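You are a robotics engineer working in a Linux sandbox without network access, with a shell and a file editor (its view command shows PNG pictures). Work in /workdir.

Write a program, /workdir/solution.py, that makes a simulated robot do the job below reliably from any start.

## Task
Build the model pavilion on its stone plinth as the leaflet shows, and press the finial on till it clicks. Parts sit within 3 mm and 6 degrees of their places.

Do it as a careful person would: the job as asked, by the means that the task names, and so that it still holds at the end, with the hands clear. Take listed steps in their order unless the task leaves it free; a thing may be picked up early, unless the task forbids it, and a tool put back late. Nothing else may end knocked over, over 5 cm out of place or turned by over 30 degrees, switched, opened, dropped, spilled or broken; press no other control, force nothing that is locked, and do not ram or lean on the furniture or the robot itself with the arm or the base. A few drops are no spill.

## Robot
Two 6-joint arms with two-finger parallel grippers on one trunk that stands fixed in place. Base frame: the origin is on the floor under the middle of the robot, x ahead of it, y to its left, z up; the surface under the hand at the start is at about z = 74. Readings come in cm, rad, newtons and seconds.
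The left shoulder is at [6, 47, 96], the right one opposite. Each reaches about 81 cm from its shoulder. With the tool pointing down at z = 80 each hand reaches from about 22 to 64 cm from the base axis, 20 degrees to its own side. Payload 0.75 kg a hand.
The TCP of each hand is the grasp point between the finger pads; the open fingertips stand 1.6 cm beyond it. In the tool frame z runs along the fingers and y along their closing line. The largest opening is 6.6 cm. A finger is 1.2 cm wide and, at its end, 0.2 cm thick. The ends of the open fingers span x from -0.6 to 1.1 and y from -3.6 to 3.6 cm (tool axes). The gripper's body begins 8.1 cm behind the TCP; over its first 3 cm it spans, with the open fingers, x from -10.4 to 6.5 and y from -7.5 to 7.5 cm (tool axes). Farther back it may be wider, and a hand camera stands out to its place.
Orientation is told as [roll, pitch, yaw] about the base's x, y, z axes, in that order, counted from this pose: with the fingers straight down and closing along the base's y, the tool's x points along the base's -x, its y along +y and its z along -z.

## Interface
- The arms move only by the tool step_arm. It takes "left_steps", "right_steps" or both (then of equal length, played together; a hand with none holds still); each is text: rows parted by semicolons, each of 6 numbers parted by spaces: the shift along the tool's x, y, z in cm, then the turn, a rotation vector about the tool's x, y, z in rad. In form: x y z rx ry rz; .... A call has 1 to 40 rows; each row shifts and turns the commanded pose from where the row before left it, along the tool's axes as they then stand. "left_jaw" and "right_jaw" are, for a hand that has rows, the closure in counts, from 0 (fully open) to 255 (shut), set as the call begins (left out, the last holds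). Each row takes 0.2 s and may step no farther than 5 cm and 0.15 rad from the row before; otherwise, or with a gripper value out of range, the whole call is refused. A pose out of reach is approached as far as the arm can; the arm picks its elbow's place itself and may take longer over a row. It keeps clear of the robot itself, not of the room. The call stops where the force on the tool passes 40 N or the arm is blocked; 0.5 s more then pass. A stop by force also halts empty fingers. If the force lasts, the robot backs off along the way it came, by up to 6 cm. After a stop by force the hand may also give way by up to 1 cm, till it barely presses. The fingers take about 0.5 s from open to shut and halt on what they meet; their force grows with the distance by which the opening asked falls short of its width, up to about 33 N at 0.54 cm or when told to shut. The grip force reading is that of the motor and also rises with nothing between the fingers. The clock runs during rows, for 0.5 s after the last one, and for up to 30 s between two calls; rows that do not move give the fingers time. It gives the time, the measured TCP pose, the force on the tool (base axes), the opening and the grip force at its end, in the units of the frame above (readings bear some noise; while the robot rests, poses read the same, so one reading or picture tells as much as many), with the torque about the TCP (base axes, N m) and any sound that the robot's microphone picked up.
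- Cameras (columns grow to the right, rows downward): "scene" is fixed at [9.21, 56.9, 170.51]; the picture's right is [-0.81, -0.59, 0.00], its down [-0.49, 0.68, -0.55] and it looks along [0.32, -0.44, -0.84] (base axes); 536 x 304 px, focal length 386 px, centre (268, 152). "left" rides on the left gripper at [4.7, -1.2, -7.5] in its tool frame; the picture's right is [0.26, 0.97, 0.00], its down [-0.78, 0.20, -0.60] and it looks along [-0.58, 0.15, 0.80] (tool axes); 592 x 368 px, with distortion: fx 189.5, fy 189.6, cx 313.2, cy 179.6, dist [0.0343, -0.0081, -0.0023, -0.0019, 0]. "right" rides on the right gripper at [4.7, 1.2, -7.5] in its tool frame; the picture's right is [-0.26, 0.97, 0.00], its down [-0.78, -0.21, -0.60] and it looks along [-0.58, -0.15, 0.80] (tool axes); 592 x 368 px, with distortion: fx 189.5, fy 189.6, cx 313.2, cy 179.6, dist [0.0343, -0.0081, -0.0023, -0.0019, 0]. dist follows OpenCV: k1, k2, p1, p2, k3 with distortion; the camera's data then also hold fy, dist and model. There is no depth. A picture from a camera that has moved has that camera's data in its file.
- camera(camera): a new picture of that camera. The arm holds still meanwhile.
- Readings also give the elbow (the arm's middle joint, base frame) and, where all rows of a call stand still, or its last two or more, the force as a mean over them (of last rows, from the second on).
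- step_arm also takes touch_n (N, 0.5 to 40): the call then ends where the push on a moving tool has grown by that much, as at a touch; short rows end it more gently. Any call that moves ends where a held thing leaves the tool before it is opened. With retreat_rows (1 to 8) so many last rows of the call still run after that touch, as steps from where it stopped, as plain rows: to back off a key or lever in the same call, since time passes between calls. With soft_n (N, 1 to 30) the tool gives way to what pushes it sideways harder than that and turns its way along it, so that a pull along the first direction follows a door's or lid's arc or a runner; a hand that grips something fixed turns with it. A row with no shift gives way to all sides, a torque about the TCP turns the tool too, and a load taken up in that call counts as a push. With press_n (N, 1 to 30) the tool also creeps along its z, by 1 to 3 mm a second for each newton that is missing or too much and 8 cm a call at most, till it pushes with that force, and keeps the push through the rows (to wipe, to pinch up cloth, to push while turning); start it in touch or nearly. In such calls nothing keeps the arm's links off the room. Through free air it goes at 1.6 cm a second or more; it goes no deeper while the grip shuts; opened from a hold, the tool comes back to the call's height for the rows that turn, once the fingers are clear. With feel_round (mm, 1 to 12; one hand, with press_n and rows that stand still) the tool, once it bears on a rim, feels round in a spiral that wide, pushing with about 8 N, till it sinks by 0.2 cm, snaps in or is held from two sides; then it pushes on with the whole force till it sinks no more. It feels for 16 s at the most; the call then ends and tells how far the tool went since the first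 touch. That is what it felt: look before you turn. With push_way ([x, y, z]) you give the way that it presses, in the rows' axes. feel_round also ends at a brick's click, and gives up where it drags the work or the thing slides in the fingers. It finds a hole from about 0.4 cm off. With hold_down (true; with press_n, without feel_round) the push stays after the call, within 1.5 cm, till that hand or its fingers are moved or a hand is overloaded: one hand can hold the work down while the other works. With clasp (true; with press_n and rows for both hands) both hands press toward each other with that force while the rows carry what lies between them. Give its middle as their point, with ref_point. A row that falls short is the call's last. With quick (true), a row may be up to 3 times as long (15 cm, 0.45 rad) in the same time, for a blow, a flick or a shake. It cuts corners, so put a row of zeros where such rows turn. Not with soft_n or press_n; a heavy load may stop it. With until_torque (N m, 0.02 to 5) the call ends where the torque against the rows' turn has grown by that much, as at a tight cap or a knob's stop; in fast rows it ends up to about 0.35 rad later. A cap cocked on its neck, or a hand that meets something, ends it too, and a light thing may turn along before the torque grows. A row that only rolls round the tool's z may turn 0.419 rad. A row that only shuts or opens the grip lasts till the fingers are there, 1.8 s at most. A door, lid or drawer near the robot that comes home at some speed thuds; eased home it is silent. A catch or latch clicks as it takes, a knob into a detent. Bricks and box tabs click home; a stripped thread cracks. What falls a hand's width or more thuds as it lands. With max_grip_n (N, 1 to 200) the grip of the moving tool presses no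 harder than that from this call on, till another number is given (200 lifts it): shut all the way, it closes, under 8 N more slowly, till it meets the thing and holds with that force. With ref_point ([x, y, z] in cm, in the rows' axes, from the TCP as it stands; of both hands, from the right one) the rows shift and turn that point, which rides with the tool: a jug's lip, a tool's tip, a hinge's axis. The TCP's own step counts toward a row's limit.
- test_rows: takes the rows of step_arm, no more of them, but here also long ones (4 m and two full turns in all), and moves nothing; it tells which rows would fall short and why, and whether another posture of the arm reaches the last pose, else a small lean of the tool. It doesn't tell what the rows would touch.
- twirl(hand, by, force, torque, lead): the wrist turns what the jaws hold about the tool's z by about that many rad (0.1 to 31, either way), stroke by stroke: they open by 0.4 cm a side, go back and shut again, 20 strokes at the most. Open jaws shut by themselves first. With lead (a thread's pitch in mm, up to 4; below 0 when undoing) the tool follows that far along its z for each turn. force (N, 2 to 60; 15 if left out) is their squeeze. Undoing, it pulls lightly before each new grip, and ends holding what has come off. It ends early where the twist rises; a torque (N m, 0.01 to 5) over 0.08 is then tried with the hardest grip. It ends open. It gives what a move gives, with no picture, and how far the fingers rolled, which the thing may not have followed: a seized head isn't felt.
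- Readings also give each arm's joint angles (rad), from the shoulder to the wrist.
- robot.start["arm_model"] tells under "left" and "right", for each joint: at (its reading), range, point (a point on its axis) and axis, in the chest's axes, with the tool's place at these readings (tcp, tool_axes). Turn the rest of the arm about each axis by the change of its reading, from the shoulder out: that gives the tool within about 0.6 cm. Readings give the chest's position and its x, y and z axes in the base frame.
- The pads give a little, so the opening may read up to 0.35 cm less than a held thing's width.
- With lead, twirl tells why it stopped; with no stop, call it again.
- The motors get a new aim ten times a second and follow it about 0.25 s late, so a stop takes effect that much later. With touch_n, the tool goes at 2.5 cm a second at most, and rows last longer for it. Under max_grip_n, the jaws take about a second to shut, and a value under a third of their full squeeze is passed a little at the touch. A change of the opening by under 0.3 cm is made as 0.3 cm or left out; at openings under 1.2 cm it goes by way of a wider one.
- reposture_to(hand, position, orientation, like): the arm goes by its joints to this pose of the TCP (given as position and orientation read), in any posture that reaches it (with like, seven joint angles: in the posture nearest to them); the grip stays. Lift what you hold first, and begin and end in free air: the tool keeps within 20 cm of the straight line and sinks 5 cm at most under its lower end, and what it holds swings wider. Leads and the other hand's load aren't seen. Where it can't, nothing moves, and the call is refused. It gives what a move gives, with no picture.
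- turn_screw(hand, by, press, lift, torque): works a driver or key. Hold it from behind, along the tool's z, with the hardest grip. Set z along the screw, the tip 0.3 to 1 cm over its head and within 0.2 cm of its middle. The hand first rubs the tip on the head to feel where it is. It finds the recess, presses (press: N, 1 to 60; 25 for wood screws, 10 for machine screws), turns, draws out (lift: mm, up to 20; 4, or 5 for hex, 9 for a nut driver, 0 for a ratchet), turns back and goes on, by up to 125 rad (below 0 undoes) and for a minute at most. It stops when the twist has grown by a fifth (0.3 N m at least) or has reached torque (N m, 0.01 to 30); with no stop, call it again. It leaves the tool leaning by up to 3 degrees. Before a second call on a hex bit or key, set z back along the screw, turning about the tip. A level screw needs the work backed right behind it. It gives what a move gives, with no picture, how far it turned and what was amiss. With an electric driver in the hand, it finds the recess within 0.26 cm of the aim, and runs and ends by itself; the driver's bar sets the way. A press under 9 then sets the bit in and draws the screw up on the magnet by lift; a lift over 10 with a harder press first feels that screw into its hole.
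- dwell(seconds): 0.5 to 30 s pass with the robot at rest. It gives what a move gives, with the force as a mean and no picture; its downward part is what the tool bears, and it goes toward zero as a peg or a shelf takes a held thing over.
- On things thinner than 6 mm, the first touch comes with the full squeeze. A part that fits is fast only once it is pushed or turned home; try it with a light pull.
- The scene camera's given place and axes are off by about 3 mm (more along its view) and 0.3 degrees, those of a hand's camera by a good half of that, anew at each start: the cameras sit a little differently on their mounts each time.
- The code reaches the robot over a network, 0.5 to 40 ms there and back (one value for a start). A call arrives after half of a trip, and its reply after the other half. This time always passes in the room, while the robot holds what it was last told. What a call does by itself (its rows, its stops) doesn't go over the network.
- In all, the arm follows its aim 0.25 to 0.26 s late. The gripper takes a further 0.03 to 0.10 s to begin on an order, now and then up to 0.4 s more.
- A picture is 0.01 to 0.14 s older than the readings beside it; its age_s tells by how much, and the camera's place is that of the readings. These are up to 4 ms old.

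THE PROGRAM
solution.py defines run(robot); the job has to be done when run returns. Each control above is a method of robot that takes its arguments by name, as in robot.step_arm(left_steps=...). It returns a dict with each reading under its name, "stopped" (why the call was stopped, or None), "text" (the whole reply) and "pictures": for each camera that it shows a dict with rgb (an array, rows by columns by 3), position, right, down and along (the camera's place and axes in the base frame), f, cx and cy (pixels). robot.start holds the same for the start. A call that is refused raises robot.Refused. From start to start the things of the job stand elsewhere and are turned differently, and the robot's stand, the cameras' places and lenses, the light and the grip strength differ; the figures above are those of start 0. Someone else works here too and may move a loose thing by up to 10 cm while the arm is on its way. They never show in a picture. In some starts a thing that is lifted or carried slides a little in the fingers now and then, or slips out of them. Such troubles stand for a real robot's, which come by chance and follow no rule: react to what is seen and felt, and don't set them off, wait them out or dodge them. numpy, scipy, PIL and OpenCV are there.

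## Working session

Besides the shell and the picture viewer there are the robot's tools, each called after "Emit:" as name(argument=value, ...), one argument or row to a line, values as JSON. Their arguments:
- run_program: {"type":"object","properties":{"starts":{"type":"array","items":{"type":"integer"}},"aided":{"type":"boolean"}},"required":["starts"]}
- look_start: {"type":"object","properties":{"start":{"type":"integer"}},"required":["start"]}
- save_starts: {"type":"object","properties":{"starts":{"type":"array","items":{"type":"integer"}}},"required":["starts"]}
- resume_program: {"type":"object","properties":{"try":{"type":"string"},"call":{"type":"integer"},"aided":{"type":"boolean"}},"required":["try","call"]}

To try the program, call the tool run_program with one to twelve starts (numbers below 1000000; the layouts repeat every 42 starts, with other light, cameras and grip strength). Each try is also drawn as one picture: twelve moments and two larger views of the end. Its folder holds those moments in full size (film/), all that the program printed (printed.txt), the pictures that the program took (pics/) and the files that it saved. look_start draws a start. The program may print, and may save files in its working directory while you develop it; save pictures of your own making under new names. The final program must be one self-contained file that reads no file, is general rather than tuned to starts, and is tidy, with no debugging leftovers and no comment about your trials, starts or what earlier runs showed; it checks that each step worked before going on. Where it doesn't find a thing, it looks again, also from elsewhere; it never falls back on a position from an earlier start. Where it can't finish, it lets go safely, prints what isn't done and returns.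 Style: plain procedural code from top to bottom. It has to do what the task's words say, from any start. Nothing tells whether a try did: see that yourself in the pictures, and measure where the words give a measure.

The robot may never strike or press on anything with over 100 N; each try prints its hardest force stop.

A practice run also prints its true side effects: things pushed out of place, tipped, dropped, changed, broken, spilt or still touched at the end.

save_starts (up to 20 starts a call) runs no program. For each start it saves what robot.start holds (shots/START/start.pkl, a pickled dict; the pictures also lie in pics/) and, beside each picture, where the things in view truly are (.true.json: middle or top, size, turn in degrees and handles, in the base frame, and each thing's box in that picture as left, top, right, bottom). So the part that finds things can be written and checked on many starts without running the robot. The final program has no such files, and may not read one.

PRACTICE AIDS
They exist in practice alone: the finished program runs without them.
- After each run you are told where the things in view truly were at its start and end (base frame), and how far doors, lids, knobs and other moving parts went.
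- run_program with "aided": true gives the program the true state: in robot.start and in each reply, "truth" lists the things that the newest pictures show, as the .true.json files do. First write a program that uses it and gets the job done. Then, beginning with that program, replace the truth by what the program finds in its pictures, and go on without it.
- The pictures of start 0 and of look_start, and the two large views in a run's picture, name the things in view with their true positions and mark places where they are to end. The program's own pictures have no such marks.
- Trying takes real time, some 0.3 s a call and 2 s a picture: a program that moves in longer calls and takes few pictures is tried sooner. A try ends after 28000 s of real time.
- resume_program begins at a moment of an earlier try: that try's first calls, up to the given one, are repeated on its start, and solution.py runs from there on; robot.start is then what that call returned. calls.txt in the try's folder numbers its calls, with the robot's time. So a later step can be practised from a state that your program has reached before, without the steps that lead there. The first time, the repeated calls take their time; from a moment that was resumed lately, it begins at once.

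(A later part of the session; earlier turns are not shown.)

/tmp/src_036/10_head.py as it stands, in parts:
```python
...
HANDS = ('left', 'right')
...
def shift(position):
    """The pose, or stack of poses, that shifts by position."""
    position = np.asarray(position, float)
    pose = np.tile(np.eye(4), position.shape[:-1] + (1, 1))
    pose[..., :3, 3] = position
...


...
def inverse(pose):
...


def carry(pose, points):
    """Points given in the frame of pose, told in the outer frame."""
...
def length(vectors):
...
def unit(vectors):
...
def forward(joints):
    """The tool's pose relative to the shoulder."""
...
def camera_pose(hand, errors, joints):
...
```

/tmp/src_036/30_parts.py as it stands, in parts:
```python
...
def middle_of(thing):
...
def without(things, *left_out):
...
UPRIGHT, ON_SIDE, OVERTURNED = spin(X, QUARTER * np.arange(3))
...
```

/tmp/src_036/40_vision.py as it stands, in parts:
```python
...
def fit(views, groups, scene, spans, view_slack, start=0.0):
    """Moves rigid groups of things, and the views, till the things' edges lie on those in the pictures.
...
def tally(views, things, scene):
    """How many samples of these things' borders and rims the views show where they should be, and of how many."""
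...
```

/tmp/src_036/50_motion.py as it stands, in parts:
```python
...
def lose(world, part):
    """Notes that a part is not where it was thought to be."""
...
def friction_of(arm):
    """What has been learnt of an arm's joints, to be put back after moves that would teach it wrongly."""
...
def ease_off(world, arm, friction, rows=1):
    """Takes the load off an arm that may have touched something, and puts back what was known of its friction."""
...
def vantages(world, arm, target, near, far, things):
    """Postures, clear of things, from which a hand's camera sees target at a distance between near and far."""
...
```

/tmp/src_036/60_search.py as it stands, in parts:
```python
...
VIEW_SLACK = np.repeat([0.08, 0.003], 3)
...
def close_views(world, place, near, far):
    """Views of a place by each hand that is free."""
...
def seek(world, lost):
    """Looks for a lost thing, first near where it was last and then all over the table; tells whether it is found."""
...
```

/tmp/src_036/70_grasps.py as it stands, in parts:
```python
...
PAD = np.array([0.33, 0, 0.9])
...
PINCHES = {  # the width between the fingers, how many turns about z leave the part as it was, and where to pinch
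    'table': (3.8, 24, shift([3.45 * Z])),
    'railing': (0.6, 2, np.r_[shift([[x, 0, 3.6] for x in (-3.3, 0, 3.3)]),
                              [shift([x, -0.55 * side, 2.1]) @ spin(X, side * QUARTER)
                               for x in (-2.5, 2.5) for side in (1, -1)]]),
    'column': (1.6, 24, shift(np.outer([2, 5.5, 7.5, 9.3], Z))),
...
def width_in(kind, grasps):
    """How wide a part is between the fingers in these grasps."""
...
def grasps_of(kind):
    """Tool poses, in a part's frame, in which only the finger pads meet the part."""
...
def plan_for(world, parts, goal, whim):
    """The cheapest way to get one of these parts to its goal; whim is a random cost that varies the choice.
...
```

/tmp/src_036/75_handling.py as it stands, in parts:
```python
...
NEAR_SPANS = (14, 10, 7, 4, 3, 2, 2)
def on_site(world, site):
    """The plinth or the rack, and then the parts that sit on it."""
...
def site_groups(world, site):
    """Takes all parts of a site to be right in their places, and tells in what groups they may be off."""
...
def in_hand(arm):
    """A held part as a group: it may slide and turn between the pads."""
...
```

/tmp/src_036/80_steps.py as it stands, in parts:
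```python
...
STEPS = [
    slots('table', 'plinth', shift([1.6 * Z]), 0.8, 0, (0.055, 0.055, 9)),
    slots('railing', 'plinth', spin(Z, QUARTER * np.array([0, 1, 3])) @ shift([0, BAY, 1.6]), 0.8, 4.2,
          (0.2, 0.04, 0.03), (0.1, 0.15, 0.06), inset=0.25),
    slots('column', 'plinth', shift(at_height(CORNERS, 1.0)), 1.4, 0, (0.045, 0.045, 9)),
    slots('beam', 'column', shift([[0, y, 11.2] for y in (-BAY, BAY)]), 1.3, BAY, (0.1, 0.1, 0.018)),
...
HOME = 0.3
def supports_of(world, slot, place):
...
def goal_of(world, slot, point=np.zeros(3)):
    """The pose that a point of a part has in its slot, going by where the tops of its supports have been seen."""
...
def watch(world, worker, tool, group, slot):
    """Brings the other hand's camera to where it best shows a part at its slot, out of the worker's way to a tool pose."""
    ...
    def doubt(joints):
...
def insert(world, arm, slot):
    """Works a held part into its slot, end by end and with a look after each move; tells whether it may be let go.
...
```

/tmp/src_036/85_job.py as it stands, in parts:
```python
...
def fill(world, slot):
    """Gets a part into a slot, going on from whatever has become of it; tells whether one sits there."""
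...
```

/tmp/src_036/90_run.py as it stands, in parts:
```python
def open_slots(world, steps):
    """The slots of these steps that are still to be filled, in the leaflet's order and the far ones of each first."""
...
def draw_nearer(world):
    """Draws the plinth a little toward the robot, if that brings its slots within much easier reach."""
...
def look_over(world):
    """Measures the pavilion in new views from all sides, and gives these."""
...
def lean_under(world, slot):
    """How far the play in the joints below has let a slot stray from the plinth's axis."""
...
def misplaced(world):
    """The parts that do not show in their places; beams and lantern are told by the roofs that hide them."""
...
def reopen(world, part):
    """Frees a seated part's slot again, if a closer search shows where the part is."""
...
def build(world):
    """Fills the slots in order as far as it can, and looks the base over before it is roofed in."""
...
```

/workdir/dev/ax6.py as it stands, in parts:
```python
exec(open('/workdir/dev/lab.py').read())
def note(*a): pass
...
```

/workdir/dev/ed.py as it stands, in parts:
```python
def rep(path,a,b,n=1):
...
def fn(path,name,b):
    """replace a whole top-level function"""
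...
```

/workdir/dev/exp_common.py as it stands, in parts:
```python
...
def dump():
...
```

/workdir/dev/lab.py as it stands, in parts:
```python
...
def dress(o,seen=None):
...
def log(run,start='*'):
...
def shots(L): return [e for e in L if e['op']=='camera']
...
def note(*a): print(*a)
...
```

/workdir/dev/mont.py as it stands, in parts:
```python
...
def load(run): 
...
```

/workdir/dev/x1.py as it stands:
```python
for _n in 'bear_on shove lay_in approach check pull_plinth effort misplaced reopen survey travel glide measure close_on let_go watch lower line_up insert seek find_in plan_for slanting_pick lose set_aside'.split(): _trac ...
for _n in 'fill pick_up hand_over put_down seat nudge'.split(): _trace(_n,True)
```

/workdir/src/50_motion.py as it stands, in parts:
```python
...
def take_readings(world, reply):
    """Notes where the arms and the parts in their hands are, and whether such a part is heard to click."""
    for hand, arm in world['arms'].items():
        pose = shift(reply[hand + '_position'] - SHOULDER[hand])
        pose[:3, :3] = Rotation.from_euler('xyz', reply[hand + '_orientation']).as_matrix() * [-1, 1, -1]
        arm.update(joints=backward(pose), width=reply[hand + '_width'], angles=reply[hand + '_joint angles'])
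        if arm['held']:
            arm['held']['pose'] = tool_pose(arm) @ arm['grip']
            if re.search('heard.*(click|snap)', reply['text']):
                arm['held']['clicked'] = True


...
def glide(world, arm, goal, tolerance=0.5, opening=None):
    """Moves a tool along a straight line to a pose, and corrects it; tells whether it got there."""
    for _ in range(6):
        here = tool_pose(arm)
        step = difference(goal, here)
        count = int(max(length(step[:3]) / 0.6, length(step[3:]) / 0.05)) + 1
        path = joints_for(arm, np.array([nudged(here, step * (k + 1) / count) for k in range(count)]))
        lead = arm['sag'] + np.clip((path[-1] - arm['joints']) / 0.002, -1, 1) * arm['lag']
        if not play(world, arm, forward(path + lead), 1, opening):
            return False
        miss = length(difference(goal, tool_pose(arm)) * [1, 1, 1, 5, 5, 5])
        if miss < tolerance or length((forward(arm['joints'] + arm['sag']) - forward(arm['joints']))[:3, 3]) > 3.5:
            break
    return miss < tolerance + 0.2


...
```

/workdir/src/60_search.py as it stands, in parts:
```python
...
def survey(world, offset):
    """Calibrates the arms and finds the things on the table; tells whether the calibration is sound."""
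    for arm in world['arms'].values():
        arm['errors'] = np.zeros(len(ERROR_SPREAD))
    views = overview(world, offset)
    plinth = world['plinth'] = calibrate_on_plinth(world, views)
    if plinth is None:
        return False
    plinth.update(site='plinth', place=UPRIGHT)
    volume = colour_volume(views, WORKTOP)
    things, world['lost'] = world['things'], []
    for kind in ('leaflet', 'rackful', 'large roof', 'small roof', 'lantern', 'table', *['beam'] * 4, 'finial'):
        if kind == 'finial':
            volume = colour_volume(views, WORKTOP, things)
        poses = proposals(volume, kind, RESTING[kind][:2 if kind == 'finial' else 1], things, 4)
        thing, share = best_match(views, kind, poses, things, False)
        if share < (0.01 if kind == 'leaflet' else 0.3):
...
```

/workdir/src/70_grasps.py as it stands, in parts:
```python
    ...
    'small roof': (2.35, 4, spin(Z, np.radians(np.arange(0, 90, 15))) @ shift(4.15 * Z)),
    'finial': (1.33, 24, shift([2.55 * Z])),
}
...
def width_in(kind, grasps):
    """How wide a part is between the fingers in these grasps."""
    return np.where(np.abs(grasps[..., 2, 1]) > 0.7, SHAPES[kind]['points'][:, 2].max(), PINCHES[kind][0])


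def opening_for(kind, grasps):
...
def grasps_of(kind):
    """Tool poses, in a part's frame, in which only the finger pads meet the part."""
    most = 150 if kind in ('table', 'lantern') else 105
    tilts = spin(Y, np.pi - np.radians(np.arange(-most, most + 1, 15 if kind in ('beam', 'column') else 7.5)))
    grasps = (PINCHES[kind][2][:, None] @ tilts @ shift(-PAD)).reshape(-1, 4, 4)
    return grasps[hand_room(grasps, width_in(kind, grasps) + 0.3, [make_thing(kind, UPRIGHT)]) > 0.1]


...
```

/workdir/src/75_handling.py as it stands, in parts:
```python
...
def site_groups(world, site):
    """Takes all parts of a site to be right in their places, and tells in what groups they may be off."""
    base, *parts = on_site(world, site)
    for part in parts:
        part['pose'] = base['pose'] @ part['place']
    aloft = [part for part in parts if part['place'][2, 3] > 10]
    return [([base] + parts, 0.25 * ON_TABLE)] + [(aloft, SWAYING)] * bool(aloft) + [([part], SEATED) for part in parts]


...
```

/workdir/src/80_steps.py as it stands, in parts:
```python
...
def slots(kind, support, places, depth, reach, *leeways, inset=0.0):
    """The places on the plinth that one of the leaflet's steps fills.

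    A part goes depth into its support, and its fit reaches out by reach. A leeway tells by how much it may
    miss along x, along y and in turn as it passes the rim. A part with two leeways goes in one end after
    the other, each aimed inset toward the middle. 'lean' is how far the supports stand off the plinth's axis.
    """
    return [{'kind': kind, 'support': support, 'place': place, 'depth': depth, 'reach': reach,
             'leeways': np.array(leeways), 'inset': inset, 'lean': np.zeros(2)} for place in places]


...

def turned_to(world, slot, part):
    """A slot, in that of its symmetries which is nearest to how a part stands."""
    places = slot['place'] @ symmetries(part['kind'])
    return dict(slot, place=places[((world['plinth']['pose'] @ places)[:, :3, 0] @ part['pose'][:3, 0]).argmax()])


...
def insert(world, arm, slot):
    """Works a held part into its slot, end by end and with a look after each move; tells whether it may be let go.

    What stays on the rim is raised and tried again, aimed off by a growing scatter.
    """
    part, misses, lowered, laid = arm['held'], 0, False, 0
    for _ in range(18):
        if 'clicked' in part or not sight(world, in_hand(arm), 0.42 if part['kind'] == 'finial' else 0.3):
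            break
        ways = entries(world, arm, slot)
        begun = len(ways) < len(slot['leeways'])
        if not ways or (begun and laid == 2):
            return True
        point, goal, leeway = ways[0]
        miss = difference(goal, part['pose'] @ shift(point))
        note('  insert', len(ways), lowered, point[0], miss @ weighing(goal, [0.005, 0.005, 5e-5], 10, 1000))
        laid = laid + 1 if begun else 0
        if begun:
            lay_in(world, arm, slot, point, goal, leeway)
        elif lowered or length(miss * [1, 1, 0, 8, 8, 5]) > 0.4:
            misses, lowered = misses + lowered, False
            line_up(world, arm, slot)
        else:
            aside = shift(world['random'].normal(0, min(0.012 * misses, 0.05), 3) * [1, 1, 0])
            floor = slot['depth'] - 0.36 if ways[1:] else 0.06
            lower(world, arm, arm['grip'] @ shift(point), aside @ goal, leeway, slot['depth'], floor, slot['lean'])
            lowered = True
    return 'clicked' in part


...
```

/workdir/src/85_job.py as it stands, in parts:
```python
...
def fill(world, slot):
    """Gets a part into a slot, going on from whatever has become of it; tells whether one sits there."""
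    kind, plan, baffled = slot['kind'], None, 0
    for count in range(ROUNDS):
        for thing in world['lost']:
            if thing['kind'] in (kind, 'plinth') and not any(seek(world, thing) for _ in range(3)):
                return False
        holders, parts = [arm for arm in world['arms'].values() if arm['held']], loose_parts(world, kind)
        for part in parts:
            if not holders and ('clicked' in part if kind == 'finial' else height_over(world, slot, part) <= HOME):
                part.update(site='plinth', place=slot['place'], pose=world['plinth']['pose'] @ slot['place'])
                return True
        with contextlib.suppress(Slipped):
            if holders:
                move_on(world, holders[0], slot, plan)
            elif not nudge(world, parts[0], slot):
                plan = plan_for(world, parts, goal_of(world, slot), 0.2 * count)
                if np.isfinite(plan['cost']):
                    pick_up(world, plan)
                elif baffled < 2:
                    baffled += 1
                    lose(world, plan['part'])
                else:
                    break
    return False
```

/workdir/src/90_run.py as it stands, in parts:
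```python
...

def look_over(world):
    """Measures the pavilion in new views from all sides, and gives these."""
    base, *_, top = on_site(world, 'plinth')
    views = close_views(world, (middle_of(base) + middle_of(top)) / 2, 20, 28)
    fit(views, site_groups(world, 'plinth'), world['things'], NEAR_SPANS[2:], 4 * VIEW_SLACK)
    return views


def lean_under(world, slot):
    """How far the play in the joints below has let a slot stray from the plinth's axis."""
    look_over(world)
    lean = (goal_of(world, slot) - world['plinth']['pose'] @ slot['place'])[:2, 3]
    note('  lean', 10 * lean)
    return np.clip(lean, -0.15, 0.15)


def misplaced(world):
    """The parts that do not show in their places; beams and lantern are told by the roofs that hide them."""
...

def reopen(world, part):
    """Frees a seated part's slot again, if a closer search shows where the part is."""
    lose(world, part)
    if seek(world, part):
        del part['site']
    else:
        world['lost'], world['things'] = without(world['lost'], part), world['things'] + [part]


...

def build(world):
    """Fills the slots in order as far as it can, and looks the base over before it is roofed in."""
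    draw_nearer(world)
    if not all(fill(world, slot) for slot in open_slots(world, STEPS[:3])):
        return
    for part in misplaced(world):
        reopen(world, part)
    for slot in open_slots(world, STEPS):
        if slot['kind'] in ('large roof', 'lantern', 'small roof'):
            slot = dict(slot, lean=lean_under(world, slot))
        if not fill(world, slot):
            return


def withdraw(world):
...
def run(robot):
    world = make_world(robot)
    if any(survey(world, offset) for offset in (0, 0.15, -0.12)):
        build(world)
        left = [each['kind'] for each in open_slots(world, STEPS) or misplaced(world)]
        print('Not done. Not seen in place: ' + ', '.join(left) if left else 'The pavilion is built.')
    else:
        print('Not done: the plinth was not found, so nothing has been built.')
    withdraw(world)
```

```bash
cd /workdir/dev; for r in 33 34 35; do python3 s.py $r | grep -o ' sm[0-9]*:[^ ]*' | cut -d: -f2; done | sort | uniq -c; python3 n.py 36 53 1025 1106 'lower |insert |measure' | cut -c1-110; python3 n.py 36 44 1150 1214 'lower |insert |measure' | cut -c1-110
```

```text
      1 LPkp.Tv.
      1 LPkpv.
     21 pv.
      1 pv^v.
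1030 measure[1028] -> [0.6 0.59 1. ] 3.1s
1030  insert 1 False 0. [ -1.45 1.74 -13.94 -13.48 15.18 -0.95]
1031  lower [ -1.45 1.74 -13.94 -13.48 15.18 -0.95] False 0
1032  lower [ -1.74 -0.91 -13.63 -23.52 16.11 -1.11] False 0.
1033  lower [ 0.50 0.54 -10.41 -18.47 13.03 2.73] True 0
1034  lower [ 0.64 0.18 -10.30 -20.04 12.29 1.74] True 1
1035  lower [ 0.37 -0.74 -10.38 -23.09 10.79 -2.18] False 2
1036  lower [ -0.60 0.18 -9.79 -23.04 10.76 -2.24] True 0
1037  lower [ -1.08 -0.5 -8.99 -27.03 13.27 -3.98] False 0
1038  lower [ -0.96 0.57 -8.69 -23.08 10.77 -0.34] False 0.
1039  lower [ -0.76 1.28 -8.49 -21.07 10.57 -0.34] False 0.
1040  lower [ 0.42 0.24 -8.48 -22.41 9.02 2.71] True 0.
1041  lower [ 0.44 -0.05 -9.37 -24.03 8.35 3.80] True 1.
1042  lower [ 0.05 -0.71 -9.59 -26.45 11.63 3.13] True 2.
1043  lower [ 0.25 -0.41 -8.88 -24.02 10.49 2.17] True 0
1044  lower [ 0.57 -0.41 -6.48 -23.98 10.40 -0.02] True 0
1045  lower [ 0.50 -0.77 -5.88 -26.35 11.45 -2.17 ] True 0
1046  lower [ 0.05 -0.93 -5.77 -30.27 11.78 -4.27] True 1
1047  lower [ 0.14 -0.98 -5.76 -31.35 10.08 -7.21] True 2
1050 measure[1048] -> [0.55 0.53 1. ] 3.8s
1050  insert 1 True 0. [ -0.71 0.77 -4.82 -34.92 18.44 -4.54]
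1054 measure[1052] -> [0.63 0.55 1. ] 3.9s
1054  insert 1 False 0. [ -0.29 -0.58 -10.18 0.15 4.07 -13.31]
1055  lower [ -0.21 -0.56 -10.18 0.15 4.07 -13.31] False 0
1056  lower [ -0.31 -0.03 -10.09 0.83 4.44 -8.86] True 0.
1057  lower [ -0.20 -0.25 -10.09 -3.36 2.56 -2.31] True 1.
1058  lower [ 0.68 0.57 -6.67 -0.49 0.54 -3.58] True 0
1059  lower [ 0.04 0.00 -4.87 -0.48 0.52 -3.67] True 0
1060  lower [-0.71 -1.18 -4.69 -6.62 5.36 -4.82] True 1
1061  lower [-1.42 -2.27 -4.53 -9.63 11.71 -3.04 ] True 2
1064 measure[1062] -> [0.6 0.61 0.93] 2.8s
1064  insert 1 True 0. [ -1.08 -1.77 -4.21 -21.80 17.37 -6.66]
1067 measure[1065] -> [0.57 0.56 1. ] 3.3s
1067  insert 1 False 0. [ 1.50 -0.91 -10.48 -3.68 -16.61 -7.56]
1068  lower [ 1.14 -0.59 -10.48 -3.68 -16.61 -7.56] False 0
1069  lower [ -1.05 1.94 -9.89 11.41 -11.63 1.13] False 0
1070  lower [ 1.11 -0.52 -10.46 5.71 -8.52 6.04] False 0.
1071  lower [ 1.05 -0.44 -8.87 7.40 -7.81 3.88] False 0
1072  lower [-0.33 -0.09 -8.78 5.10 -6.78 1.84 ] True 0.
1073  lower [-0.39 -0.22 -8.78 5.01 -6.76 3.84] True 1.
1074  lower [ 0.03 0.27 -6.17 8.30 -9.67 3.76] True 0
1075  lower [ 0.01 0.03 -5.98 7.45 -7.86 3.65] True 1
1076  lower [ 0.12 0.29 -4.77 7.53 -7.90 1.54] True 0
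1077  lower [-0.62 -0.92 -4.57 0.78 -3.48 -4.17 ] True 1
1078  lower [-1.18 -1.49 -4.69 -4.84 -0.34 3.65] True 2
1081 measure[1079] -> [0.58 0.62 0.87] 3.4s
1081  insert 1 True 0. [ -0.08 -1.86 -4.72 -19.55 1.27 -5.09]
1085 measure[1083] -> [0.58 0.57 1. ] 3.8s
1085  insert 1 False 0. [-1.46 -1.88 -9.29 -0.64 -4.42 1.85]
1086  lower [-0.91 -1.32 -9.29 -0.64 -4.42 1.85] False 0
1087  lower [-1.01 -1.36 -9.39 -0.60 -4.43 0.86] False 0.
1088  lower [-0.51 -0.63 -9.00 4.00 -5.71 -3.11] False 0.
1089  lower [ 0.77 0.22 -8.68 6.46 -11.11 -0.91] False 0.
1090  lower [ -0.79 0.17 -8.59 4.03 -10.05 0.06] False 0.
1091  lower [ -0.47 0.03 -8.47 3.65 -11.34 -0.38 ] True 0.
1092  lower [ -0.44 -0.00 -8.47 2.71 -11.66 3.13] True 1.
1093  lower [ -0.49 -0.29 -8.26 1.58 -11.17 0.59] True 2.
1094  lower [ -0.13 -0.25 -6.76 1.98 -12.09 0.51] True 0
1095  lower [ 0.08 -0.27 -5.75 2.05 -12.14 -1.57] True 0
1096  lower [ 0.14 -0.46 -4.75 2.12 -12.18 -3.64] True 0
1097  lower [ -0.60 -1.07 -4.54 -2.49 -10.90 0.28] True 1
1098  lower [-1.09 -1.99 -4.75 -7.48 -6.54 1.56] True 2
1101 measure[1099] -> [0.62 0.61 1. ] 2.5s
1106 measure[1104] -> [0.66 0.61 1. ] 2.6s
1151 measure[1149] -> [0.73 0.53 1. ] 3.2s
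1151  insert 1 False 0. [ 0.88 -0.48 -15.28 -0.92 -0.46 5.43 ]
1152  lower [ 0.88 -0.48 -15.28 -0.92 -0.46 5.43 ] False 0
1153  lower [ -0.02 1.76 -14.75 6.02 6.32 1.79 ] False 0
1154  lower [ 0.97 0.60 -11.60 6.59 3.83 0.09] False 0
1155  lower [ 1.06 -0.29 -12. 4.76 3.50 1.26 ] False 0.5
1156  lower [ 0.92 -0.26 -11.79 5.13 4.43 1.20] False 1.
1157  lower [ -0.39 -0.18 -10.31 5.39 11.82 0.70] True 0
1158  lower [ -0.39 -0.28 -10.01 5.38 11.82 0.74] True 1
1159  lower [-0.21 -0.24 -7.21 8.29 14.94 -0.46] True 0
1160  lower [ 0.5 0.51 -5.21 8.36 15.04 -0.13] True 0
1161  lower [-0.03 0.62 -1.27 7.73 15.52 3.19] True 0
1162  lower [ 0.24 0.25 -0.89 6.97 13.68 3.41] True 1
1163  lower [ 1.38 -0.52 -0.93 2.72 9.90 1.60] True 2
1166 measure[1164] -> [0.6 0.56 1. ] 2.7s
1166  insert 1 True 0. [ 10.37 -0.29 -1.74 3.92 -11.76 13.73]
1170 measure[1168] -> [0.71 0.59 1. ] 2.8s
1170  insert 1 False 0. [ -9.25 0.19 -14.19 -2.00 12.92 -3.12]
1174 measure[1172] -> [0.78 0.54 1. ] 3.0s
1174  insert 1 False 0. [ 0.20 0.80 -15.45 -5.88 7.57 -3.62]
1175  lower [ -0.03 0.93 -15.45 -5.88 7.57 -3.62] False 0
1176  lower [ 0.08 1.08 -14.74 -5.13 9.44 -3.73] True 0
1177  lower [ 0.87 -0.33 -15.27 -9.84 3.86 -1.43] True 1
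1178  lower [ 0.63 -0.21 -14.76 -9.49 4.80 -1.41] True 0
1179  lower [ 0.36 -0.02 -13.84 -7.93 6.43 -0.06] True 0
1180  lower [ -0.08 0.48 -12.03 -5.67 7.77 0.88] True 0
1181  lower [-0.31 0.43 -8.90 -5.52 7.94 4.41] True 0
1182  lower [-0.33 0.47 -5.74 -0.20 8.86 0.95] True 0
1183  lower [-0.20 -0.25 -1.93 1.93 12.29 0.45] True 0
1186 measure[1184] -> [0.61 0.51 1. ] 3.6s
1186  insert 1 True 0. [ 9.37 -0.95 -1.37 0.74 -14.32 4.68]
1191 measure[1189] -> [0.71 0.58 1. ] 2.7s
1191  insert 1 False 0. [ -8.85 0.59 -12.3 5.21 16.91 4.29]
1194 measure[1192] -> [0.75 0.63 1. ] 1.6s
1194  insert 1 False 0. [ -0.57 -1.07 -14.54 -5.69 2.47 -7.26]
1195  lower [ -0.89 -0.92 -14.54 -5.69 2.47 -7.26] False 0
1196  lower [ 0.50 -1.09 -15.10 -1.93 -4.10 -2.38] False 0.
1197  lower [ -0.45 0.18 -13.17 1.48 -2.11 -0.99] True 0
1198  lower [ -0.35 -0.12 -12.98 1.46 -2.12 -1.00] True 1
1199  lower [ 0.17 0.02 -11.79 3.03 -2.66 -0.09] True 0
1200  lower [ 0.75 -0.04 -11.80 2.31 -4.50 0.03] True 1
1201  lower [-0.04 0.45 -9.60 5.89 -1.72 -1.71 ] True 0
1202  lower [ 0.07 0.07 -8.50 3.77 -5.01 1.45] True 0
1203  lower [-0.08 0.02 -3.17 8.92 1.53 0.66] True 0
1204  lower [ 0.14 -0.40 -0.74 7.67 0.18 5.79] True 0
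1205  lower [ 1.16 -1.11 -0.80 3.43 -5.69 4.58] True 1
1206  lower [ 1.16 -1.11 -0.80 3.43 -5.69 4.58] True 2
1209 measure[1207] -> [0.46 0.68 1. ] 4.1s
1214 measure[1212] -> [0.69 0.7 0.79] 1.7s
```

```bash
cd /workdir/dev; python3 show.py 36:53 big post 1079 1080 1105 1106 2>&1 | tail -3; cp ../pics/a.png ../pics/b.png; python3 show.py 36:44 big post 1150 1151 1165 1166
```

```text
(no output)
```

View /workdir/pics/b.png

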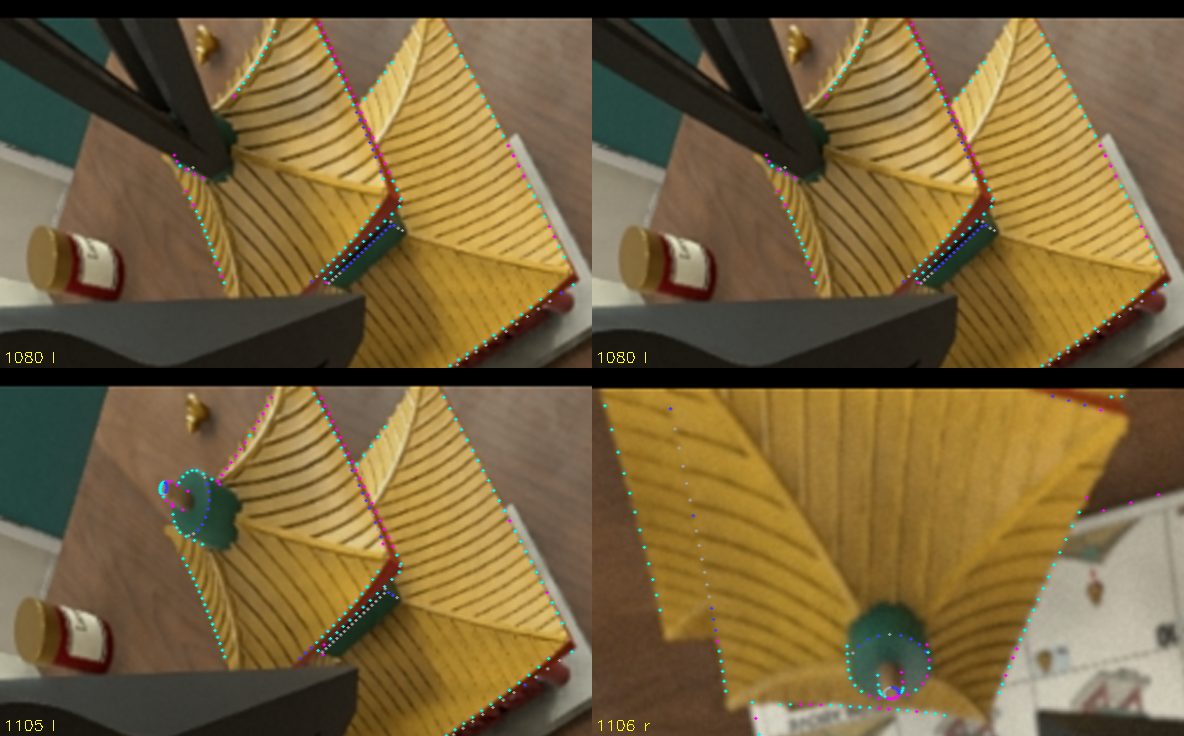

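View /workdir/pics/a.png

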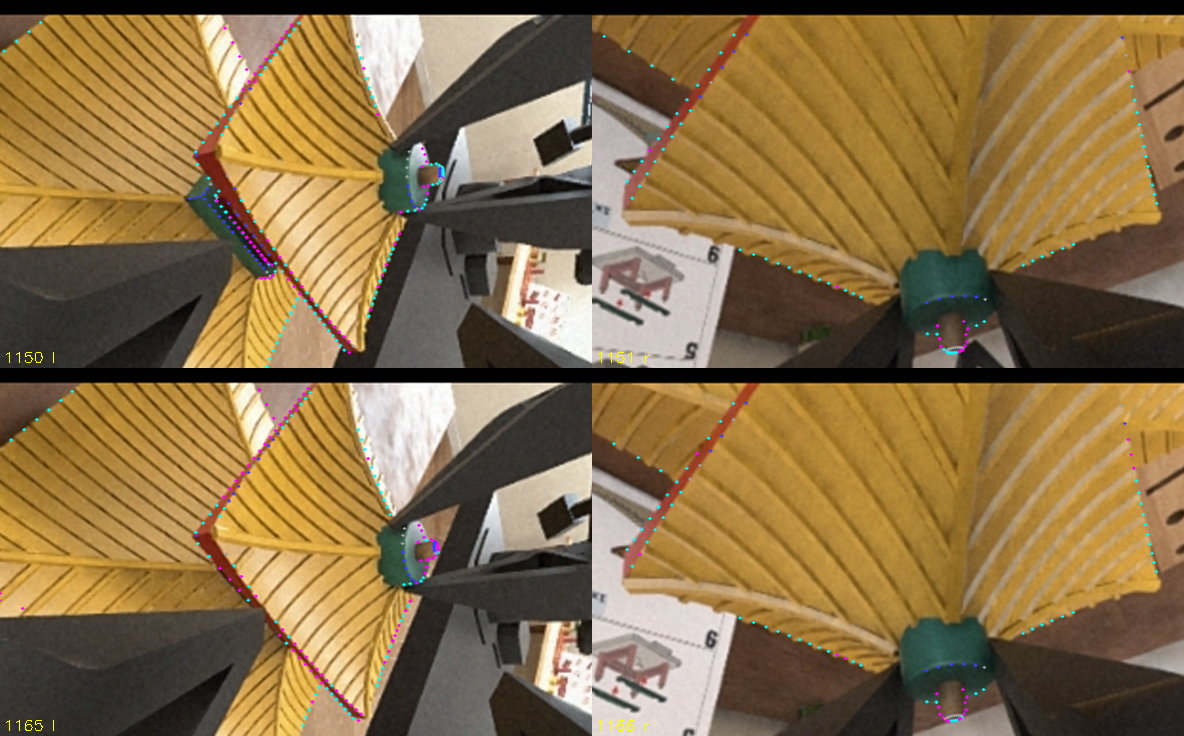

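```bash
cd /workdir/dev; cat > /tmp/a.py <<'E'
exec(open('/workdir/dev/lab.py').read())
D=[]
for st in (44,53,48,42,19,46,49,54):
    L=log(36,st)
    for e in L:
        if e['op']=='note':
            m=re.match(r'watch\[(\d+)\] (\w+) \S+ \S+ ([a-z ]+)@',e['text'])
            if m and m[3] in('large roof','lantern','small roof','finial'):
                c=[c for c in shots(L) if c['n']>e['n']][0]; s=[s for s in L if s['op']=='snap' and s['name']=='seat' and s['n']<e['n']][-1]
                D.append((st,m[2],c['world'],s['state'][1][1]))
pickle.dump(D,open('/tmp/watch.pkl','wb'))
E
python3 /tmp/a.py; cat > wt.py <<'E'
exec(open('/workdir/dev/lab.py').read())
import inspect
src=open('/workdir/src/80_steps.py').read(); src=re.search(r'^def watch.*?\n\n\n',src,re.S|re.M)[0]
src=re.sub(r'return any\(.*',"d=[doubt(j) for j in postures]; j=postures[np.argmin(d)]; e=camera_pose(watcher['hand'],watcher['errors'],j)[:3,3]-part['pose'][:3,3]; return '%2d %.2f el%3.0f d%2.0f'%(len(d),10*np.sqrt(min(d)/2),np.degrees(np.arcsin(unit(e)[2])),length(e))",src)
vs=re.search(r'^def vantages.*',open('/workdir/src/50_motion.py').read(),re.S|re.M)[0]
for kind in sys.argv[1:]:
  for st,h,w,slot in pickle.load(open('/tmp/watch.pkl','rb')):
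    if slot['kind']!=kind: continue
    out=[]
    for a,b in eval(os.environ['V']):
        exec(src.replace(a,b)); exec(vs.replace(a,b)); ww=dress(pickle.loads(pickle.dumps(w))); arm=ww['arms'][h]
        out.append(watch(ww,arm,goal_of(ww,slot)@inverse(arm['grip']),in_hand(arm),slot))
    print(kind,st,*out,sep=' | ',flush=True)
E
export V="[('zzz',''),('> 0.35 * distance','> 0.0 * distance'),(\"part['pose'][:3, 3], near\",\"part['pose'][:3, 3]-4*Z, near\")]"; (python3 wt.py 'small roof' lantern > /tmp/o1 & python3 wt.py 'large roof' finial >/tmp/o2; wait); cat /tmp/o1 /tmp/o2
```

```text
small roof | 44 | 32 0.83 el 35 d22 | 32 0.83 el 35 d22 | 32 0.91 el 34 d20
small roof | 53 | 30 0.85 el 33 d18 | 32 0.83 el 10 d19 | 28 0.94 el 12 d21
small roof | 48 | 32 0.79 el 32 d19 | 32 0.83 el 14 d15 | 32 0.78 el 18 d19
small roof | 42 | 32 0.91 el 24 d19 | 32 0.91 el 24 d19 | 32 0.94 el 33 d19
small roof | 19 | 32 0.88 el 35 d21 | 32 0.93 el 31 d20 | 31 0.81 el 29 d18
small roof | 46 | 32 0.85 el 33 d18 | 32 0.85 el 33 d18 | 32 0.86 el 16 d18
small roof | 49 | 32 0.79 el 39 d20 | 32 0.83 el 16 d20 | 32 0.84 el 14 d20
small roof | 54 | 32 0.77 el 37 d19 | 32 0.88 el 21 d19 | 32 0.80 el 31 d19
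lantern | 44 | 32 0.30 el 35 d16 | 32 0.38 el 23 d18 | 32 0.29 el 34 d16
lantern | 53 | 32 0.32 el 31 d19 | 32 0.32 el 31 d19 | 32 0.32 el 26 d23
lantern | 48 | 32 0.31 el 33 d16 | 32 0.31 el 33 d16 | 32 0.35 el 41 d15
lantern | 42 | 32 0.31 el 39 d19 | 32 0.31 el 39 d19 | 32 0.28 el 34 d16
lantern | 19 | 26 0.38 el 29 d24 | 30 0.41 el  4 d23 | 25 0.41 el 20 d23
lantern | 46 | 32 0.37 el 49 d19 | 32 0.38 el 59 d19 | 32 0.34 el 40 d16
lantern | 49 | 32 0.38 el 28 d19 | 32 0.39 el 43 d19 | 32 0.36 el 33 d17
lantern | 54 | 32 0.32 el 33 d20 | 32 0.36 el 30 d19 | 32 0.36 el 48 d16
large roof | 44 | 32 0.86 el 28 d27 | 32 0.74 el  9 d27 | 24 0.70 el 26 d23
large roof | 53 | 25 0.73 el 28 d23 | 25 0.74 el 26 d29 | 24 0.76 el 31 d31
large roof | 48 | 32 0.62 el 23 d21 | 32 0.72 el 28 d28 | 24 0.80 el 30 d28
large roof | 42 | 32 0.69 el 32 d24 | 32 0.66 el  8 d20 | 26 0.61 el 23 d22
large roof | 19 | 26 0.81 el 34 d29 | 28 0.68 el  9 d23 | 24 0.68 el 12 d25
large roof | 46 | 32 0.74 el 28 d29 | 32 0.65 el 12 d22 | 24 0.62 el 23 d22
large roof | 49 | 30 0.65 el 26 d21 | 32 0.65 el 26 d21 | 24 0.65 el 15 d20
large roof | 54 | 32 0.73 el 30 d20 | 32 0.70 el 15 d20 | 25 0.72 el 23 d26
finial | 44 | 32 0.29 el 52 d14 | 32 0.29 el 52 d14 | 32 0.28 el 55 d11
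finial | 53 | 27 0.44 el 25 d20 | 27 0.44 el 25 d20 | 26 0.47 el 27 d22
finial | 48 | 32 0.32 el 46 d15 | 32 0.32 el 46 d15 | 32 0.27 el 33 d13
finial | 42 | 32 0.27 el 41 d15 | 32 0.29 el 22 d15 | 32 0.23 el 40 d13
finial | 19 | 32 0.50 el 37 d15 | 32 0.50 el 37 d15 | 32 0.50 el 38 d16
finial | 46 | 32 0.28 el 63 d12 | 32 0.28 el 63 d12 | 32 0.28 el  7 d14
finial | 49 | 32 0.32 el 32 d15 | 32 0.31 el 16 d17 | 32 0.24 el 35 d12
finial | 54 | 32 0.26 el 43 d14 | 32 0.28 el 39 d15 | 32 0.25 el 25 d13
```

```bash
cd /workdir/dev; cat > dj.py <<'E'
"""dj.py runs: jumps of the fitted scene between consecutive measurements with no travel between"""
exec(open('/workdir/dev/lab.py').read())
np.set_printoptions(precision=1)
for run in map(int,sys.argv[1:]):
  for d in sorted(glob.glob('/workdir/runs/%03d_start*'%run)):
    st=int(re.search(r'start(\d+)',d)[1]); L=log(run,st); last=None; N=0
    for e in L:
        if e['op']=='note' and e['text'].startswith('travel'): last=None
        if e['op']=='note' and e['text'].startswith('watch'): last=0
        if e['op']=='fit' and last is not None:
            w=dress(e['world']); part=w['things'][e['part']]; top=on_site(w,'plinth')[-1]; p=np.r_[part['pose'][:3,3],1]; S=top['pose']@inverse(top['place'])
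            if last: 
                j=[10*((inverse(w['arms'][h]['drift'])@S@inverse(last[1])@last[0][h]@p)-p)[:3] for h in HANDS]; N+=1
                if max(map(length,j))>3.5: print(st,e['n'],part['kind'],[h[0] for h in HANDS if w['arms'][h]['held']],*j)
            last=({h:w['arms'][h]['drift'] for h in HANDS},S)
    print(st,'of',N)
E
python3 dj.py 36
```

```text
19 of 54
42 735 beam [] [-2.1  3.   0.2] [-2.2  3.  -0. ]
42 830 large roof [] [-0.3 -0.2 -0.5] [-1.6  2.2  2.5]
42 of 54
43 of 56
44 984 large roof [] [ 0.2 -0.8 -1. ] [-0.   3.2  2. ]
44 1166 small roof ['r'] [ 0.2 -8.6 -1.6] [ 0.1 -8.6 -0.8]
44 1170 small roof ['r'] [0.4 8.6 1.8] [-0.2  8.   0.2]
44 1186 small roof ['r'] [-0.  -8.3 -1. ] [ 0.3 -9.3 -0.7]
44 1191 small roof ['r'] [0.1 7.8 0.8] [-0.2  8.2  0.1]
44 1209 small roof ['r'] [-0.4 -0.1 -0.2] [ 0.3 -4.9  2.1]
44 1214 small roof [] [ 0.5 -1.2 -0.7] [-0.3  3.  -3.4]
44 of 59
45 1210 small roof ['r'] [-0.2  0.1  0.1] [ 1.8  4.4 -1.4]
45 1228 small roof ['r'] [-0.6  0.6  0.2] [-3.9 -4.5  2. ]
45 1256 finial ['r'] [ 0.2 -0.  -0.3] [3.8 0.3 0.4]
45 of 66
46 1116 finial [] [0.4 0.3 0.3] [-0.4 -6.9 -1.8]
46 of 60
47 413 column ['l'] [-0.1  0.2 -0.4] [-5.6  3.6 -1.2]
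47 418 column [] [ 0.1 -0.1  0.1] [ 5.7 -3.6  1.1]
47 1040 finial [] [-0.6 -0.5 -0.4] [-3.7 -0.3 -0.2]
47 of 55
48 868 large roof [] [-0.3 -0.1 -0.3] [-4.4 -0.3  2.1]
48 1082 finial ['r'] [ 0.2 -0.1 -0.1] [ 2.4 -7.3 -0.2]
48 1107 finial ['r'] [0.1 0.1 0.1] [-1.4  3.5  0.2]
48 1145 finial [] [ 0.3 -0.5  0.3] [ 3.  -5.9 -0.3]
48 of 65
49 392 column ['r'] [-0.2 -0.2 -0.2] [-4.   1.8  4.2]
49 406 column ['r'] [0.2 0.3 0.4] [ 3.2 -1.9 -4.1]
49 412 column ['r'] [-0.3 -0.3 -0.6] [-2.1  1.5  3. ]
49 861 beam ['r'] [3.2 1.7 0.7] [3.1 1.6 0.9]
49 of 53
50 409 column ['l'] [ 1.6 -1.5 -4.4] [-0.  -0.2  0.1]
50 433 column ['l'] [-1.9  2.1  4.9] [ 0.3 -0.7  0.2]
50 690 beam ['l'] [-1.5 -3.6 -0.5] [-1.4 -3.8 -0.3]
50 695 beam [] [1.4 3.3 0.2] [ 1.1  3.3 -0.2]
50 1027 finial ['r'] [-0.1  0.3  0. ] [-1.3  3.5  0.8]
50 1030 finial ['r'] [ 0.1 -0.5 -0.5] [ 1.5 -3.5 -1.1]
50 1033 finial ['r'] [-0.1  0.  -0.1] [-0.8  4.5  0.5]
50 1060 finial [] [ 0.9  0.5 -0.1] [0.1 5.3 0.2]
50 of 61
53 1081 small roof ['r'] [ 2.   0.3 -1. ] [ 5.5 -0.7 -0.2]
53 1085 small roof ['r'] [-2.3 -0.4  0.8] [-4.9 -0.4 -0. ]
53 of 58
54 of 59
```

```bash
cd /workdir/dev; cat > /tmp/e.py <<'E'
from ed import *
rep(80," 'lean' is how far the supports stand off the plinth's axis.","")
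rep(80,", 'lean': np.zeros(2)}","}")
rep(80,"floor, slot['lean'])","floor, lean_under(world, slot))")
rep(80,"def turned_to(",'''def lean_under(world, slot):
    """How far the supports of a slot have been seen to stand off their places, as far as a loose fit can undo that."""
    offset = np.mean([thing['seen'] - thing['place'] for thing in supports_of(world, slot, slot['place'])], 0)
    return np.clip((world['plinth']['pose'] @ offset)[:2, 3], -0.15, 0.15) * (slot['kind'] != 'finial')


def turned_to(''')
rep(75,'''    """Takes all parts of a site to be right in their places, and tells in what groups they may be off."""''',
 '''    """Takes all parts of a site to sit as they were last seen to, and tells in what groups they may be off."""''')
rep(75,"base['pose'] @ part['place']","base['pose'] @ part.get('seen', part['place'])")
rep(60,"plinth.update(site='plinth', place=UPRIGHT)","plinth.update(site='plinth', place=UPRIGHT, seen=UPRIGHT)")
rep(85,"part.update(site='plinth', place=slot['place'], pose=world['plinth']['pose'] @ slot['place'])",
 "part.update(site='plinth', place=place, seen=place, pose=world['plinth']['pose'] @ place)")
rep(85,"kind, plan, baffled = slot['kind'], None, 0","kind, place, plan, baffled = slot['kind'], slot['place'], None, 0")
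fn(90,'look_over',''); fn(90,'lean_under','')
fn(90,'misplaced','''def look_over(world):
    """Measures the pavilion from all sides; gives the parts that do not show in their places.

    Beams and lantern, which show poorly, are told by the roofs that rest on them.
    """
    base, *parts = on_site(world, 'plinth')
    views, amiss = close_views(world, (middle_of(base) + middle_of(parts[-1])) / 2, 20, 28), []
    fit(views, site_groups(world, 'plinth'), world['things'], NEAR_SPANS[2:], 4 * VIEW_SLACK)
    for part in parts:
        part['seen'] = inverse(base['pose']) @ part['pose']
        good, count = tally(views, [part], world['things'])
        shown = (good + 10) / (count + 10) > 0.33 or part['kind'] in ('beam', 'lantern')
        note('  inspect', part['kind'], (good + 10) / (count + 10), 10 * (part['seen'] - part['place'])[:3, 3])
        if not shown or length((part['seen'] - part['place'])[:3, 3]) > HOME:
            amiss.append(part)
    return amiss
''')
fn(90,'reopen','''def reopen(world, part):
    """Frees a seated part's slot again, if a closer search shows where the part is."""
    lose(world, part)
    if seek(world, part):
        del part['site']
    else:
        world['lost'], world['things'] = without(world['lost'], part), world['things'] + [part]
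''')
fn(90,'build','''def build(world):
    """Fills the slots in order as far as it can, and looks each storey over before the next goes on."""
    draw_nearer(world)
    for steps in STEPS[:3], STEPS[3:5], STEPS[5:6], STEPS[6:7], STEPS[7:8], STEPS[8:]:
        kinds = {step[0]['kind'] for step in steps} - {'beam'}
        for last in False, False, True:
            if not all(fill(world, slot) for slot in open_slots(world, steps)) or 'finial' in kinds:
                return
            for part in look_over(world):
                if part['kind'] in kinds and not last:
                    reopen(world, part)
            if not open_slots(world, steps):
                break
''')
rep(90,"or misplaced(world)]","or look_over(world)]")
rep(70,"'finial': (1.33, 24, shift([2.55 * Z])),","'finial': (1.33, 24, shift([2.55 * Z, 0.85 * Z])),")
rep(70,'''between the fingers in these grasps."""
''','''between the fingers in these grasps."""
    if kind == 'finial':
        return np.where(carry(grasps, PAD[None])[..., 0, 2] < 1.7, 2.29, PINCHES[kind][0])
''')
rep(70,"('table', 'lantern') else 105","('table', 'lantern', 'finial') else 105")
rep(50,"angles=reply[hand + '_joint angles'])","angles=reply[hand + '_joint angles'],\n                   force=length(reply[hand + '_ft_force']))")
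rep(50,'''corrects it; tells whether it got there."""
    for _''','''corrects it unless it is held up; tells whether it got there."""
    friction = friction_of(arm)
    for _''')
rep(50,'''        if miss < tolerance or length((forward(arm['joints'] + arm['sag']) - forward(arm['joints']))[:3, 3]) > 3.5:
            break
''','''        if miss < tolerance:
            break
        if arm['force'] > 24 or length((forward(arm['joints'] + arm['sag']) - forward(arm['joints']))[:3, 3]) > 3.5:
            ease_off(world, arm, friction)
            break
''')
E
python3 -c "import sys; sys.path.insert(0,'.'); exec(open('/tmp/e.py').read())"; sed -i 's/misplaced/look_over/' x1.py; cat > /tmp/a.py <<'E'
exec(open('/workdir/dev/lab.py').read())
np.set_printoptions(precision=2)
f='/tmp/fin.pkl'
if not os.path.exists(f):
    D=[]
    for d in sorted(glob.glob('/workdir/runs/03[3456]_start*')):
        run,st=map(int,re.search(r'(\d+)_start(\d+)',d).groups()); L=log(run,st)
        s=[e for e in L if e['op']=='snap' and e['name']=='pick_up' and e['state'][1][0]['part']['kind']=='finial'][-1]; D.append((run,st,s))
    pickle.dump(D,open(f,'wb'))
g=grasps_of('finial'); print(len(g),(width_in('finial',g)>2).sum())
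def d(g): return 'pad %.1f tilt %3.0f'%(carry(g,PAD[None])[0,2],np.degrees(np.arccos(-g[2,2])))
for run,st,s in pickle.load(open(f,'rb')):
    w,(p,)=dress(s['state']); t=time.time(); q=plan_for(w,[p['part']],goal_of(w,STEPS[-1][0]),0)
    print(run,st,'up %.0f'%p['part']['pose'][2,2],p['arm']['hand'][0],'%.1f'%p['cost'],d(p['grasp']),'|',q['arm']['hand'][0],'%.1f'%q['cost'],d(q['grasp']),'%.0fs'%(time.time()-t))
E
python3 /tmp/a.py
```

```text
69 41
33 19 up -0 r 6.1 pad 2.5 tilt  94 | r 3.0 pad 0.8 tilt  97 5s
33 20 up 0 r 0.4 pad 2.5 tilt  90 | r 0.4 pad 2.5 tilt  90 0s
33 21 up 0 r 0.5 pad 2.5 tilt  98 | r 0.5 pad 2.5 tilt  98 1s
33 26 up -0 r 1.3 pad 2.5 tilt  83 | r 1.3 pad 2.5 tilt  83 0s
34 22 up 0 r 0.4 pad 2.5 tilt  90 | r 0.4 pad 2.5 tilt  90 0s
34 23 up 0 r 0.5 pad 2.5 tilt  98 | r 0.4 pad 2.5 tilt  90 0s
34 24 up 0 r 0.5 pad 2.5 tilt  90 | r 0.5 pad 2.5 tilt  90 1s
34 25 up -0 r 0.5 pad 2.5 tilt  90 | r 0.5 pad 2.5 tilt  90 1s
34 27 up 0 r 0.4 pad 2.5 tilt  90 | r 0.4 pad 2.5 tilt  90 1s
34 28 up 0 r 0.5 pad 2.5 tilt  83 | r 0.5 pad 2.5 tilt  83 0s
34 29 up 0 r 0.4 pad 2.5 tilt  90 | r 0.4 pad 2.5 tilt  90 0s
34 30 up 0 r 0.5 pad 2.5 tilt  90 | r 0.5 pad 2.5 tilt  90 1s
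35 10 up -0 r 0.7 pad 2.5 tilt  90 | r 0.6 pad 2.5 tilt  90 0s
35 15 up 0 r 0.6 pad 2.5 tilt  90 | r 0.6 pad 2.5 tilt  90 1s
35 18 up 0 r 1.9 pad 2.5 tilt 105 | r 1.7 pad 0.9 tilt  98 0s
35 31 up -0 r 0.4 pad 2.5 tilt  83 | r 0.4 pad 2.5 tilt  83 0s
35 32 up -0 r 0.4 pad 2.5 tilt  90 | r 0.4 pad 2.5 tilt  90 1s
35 33 up -0 r 0.4 pad 2.5 tilt  98 | r 0.4 pad 2.5 tilt  98 0s
35 34 up -0 r 0.4 pad 2.5 tilt  90 | r 0.4 pad 2.5 tilt  90 0s
35 35 up 0 r 0.4 pad 2.5 tilt  90 | r 0.4 pad 2.5 tilt  90 0s
35 36 up 0 r 0.5 pad 2.5 tilt  83 | r 0.5 pad 2.5 tilt  83 1s
35 38 up 0 r 0.5 pad 2.5 tilt  90 | r 0.5 pad 2.5 tilt  90 1s
35 39 up 0 r 0.4 pad 2.5 tilt  90 | r 0.4 pad 2.5 tilt  90 0s
35 9 up 0 r 0.5 pad 2.5 tilt  75 | r 0.5 pad 2.5 tilt  75 0s
36 19 up 0 r 13.7 pad 2.5 tilt  97 | r 3.2 pad 0.8 tilt  97 3s
36 42 up 0 r 0.4 pad 2.5 tilt  90 | r 0.4 pad 2.5 tilt  90 0s
36 43 up 0 r 1.3 pad 2.5 tilt  83 | r 1.3 pad 2.5 tilt  83 0s
36 44 up 0 r 0.5 pad 2.5 tilt  90 | r 0.5 pad 2.5 tilt  90 0s
36 45 up 0 r 0.4 pad 2.5 tilt  90 | r 0.4 pad 2.5 tilt  90 0s
36 46 up 0 r 0.4 pad 2.5 tilt  90 | r 0.4 pad 2.5 tilt  90 0s
36 47 up 0 r 0.4 pad 2.5 tilt  83 | r 0.4 pad 2.5 tilt  83 0s
36 48 up 0 r 0.4 pad 2.5 tilt  90 | r 0.4 pad 2.5 tilt  90 1s
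36 49 up -0 r 0.4 pad 2.5 tilt  90 | r 0.4 pad 2.5 tilt  90 1s
36 50 up 0 r 0.4 pad 2.5 tilt  90 | r 0.4 pad 2.5 tilt  90 1s
36 53 up -0 r 0.4 pad 2.5 tilt  90 | r 0.4 pad 2.5 tilt  90 0s
36 54 up 0 r 0.4 pad 2.5 tilt  90 | r 0.4 pad 2.5 tilt  90 0s
```

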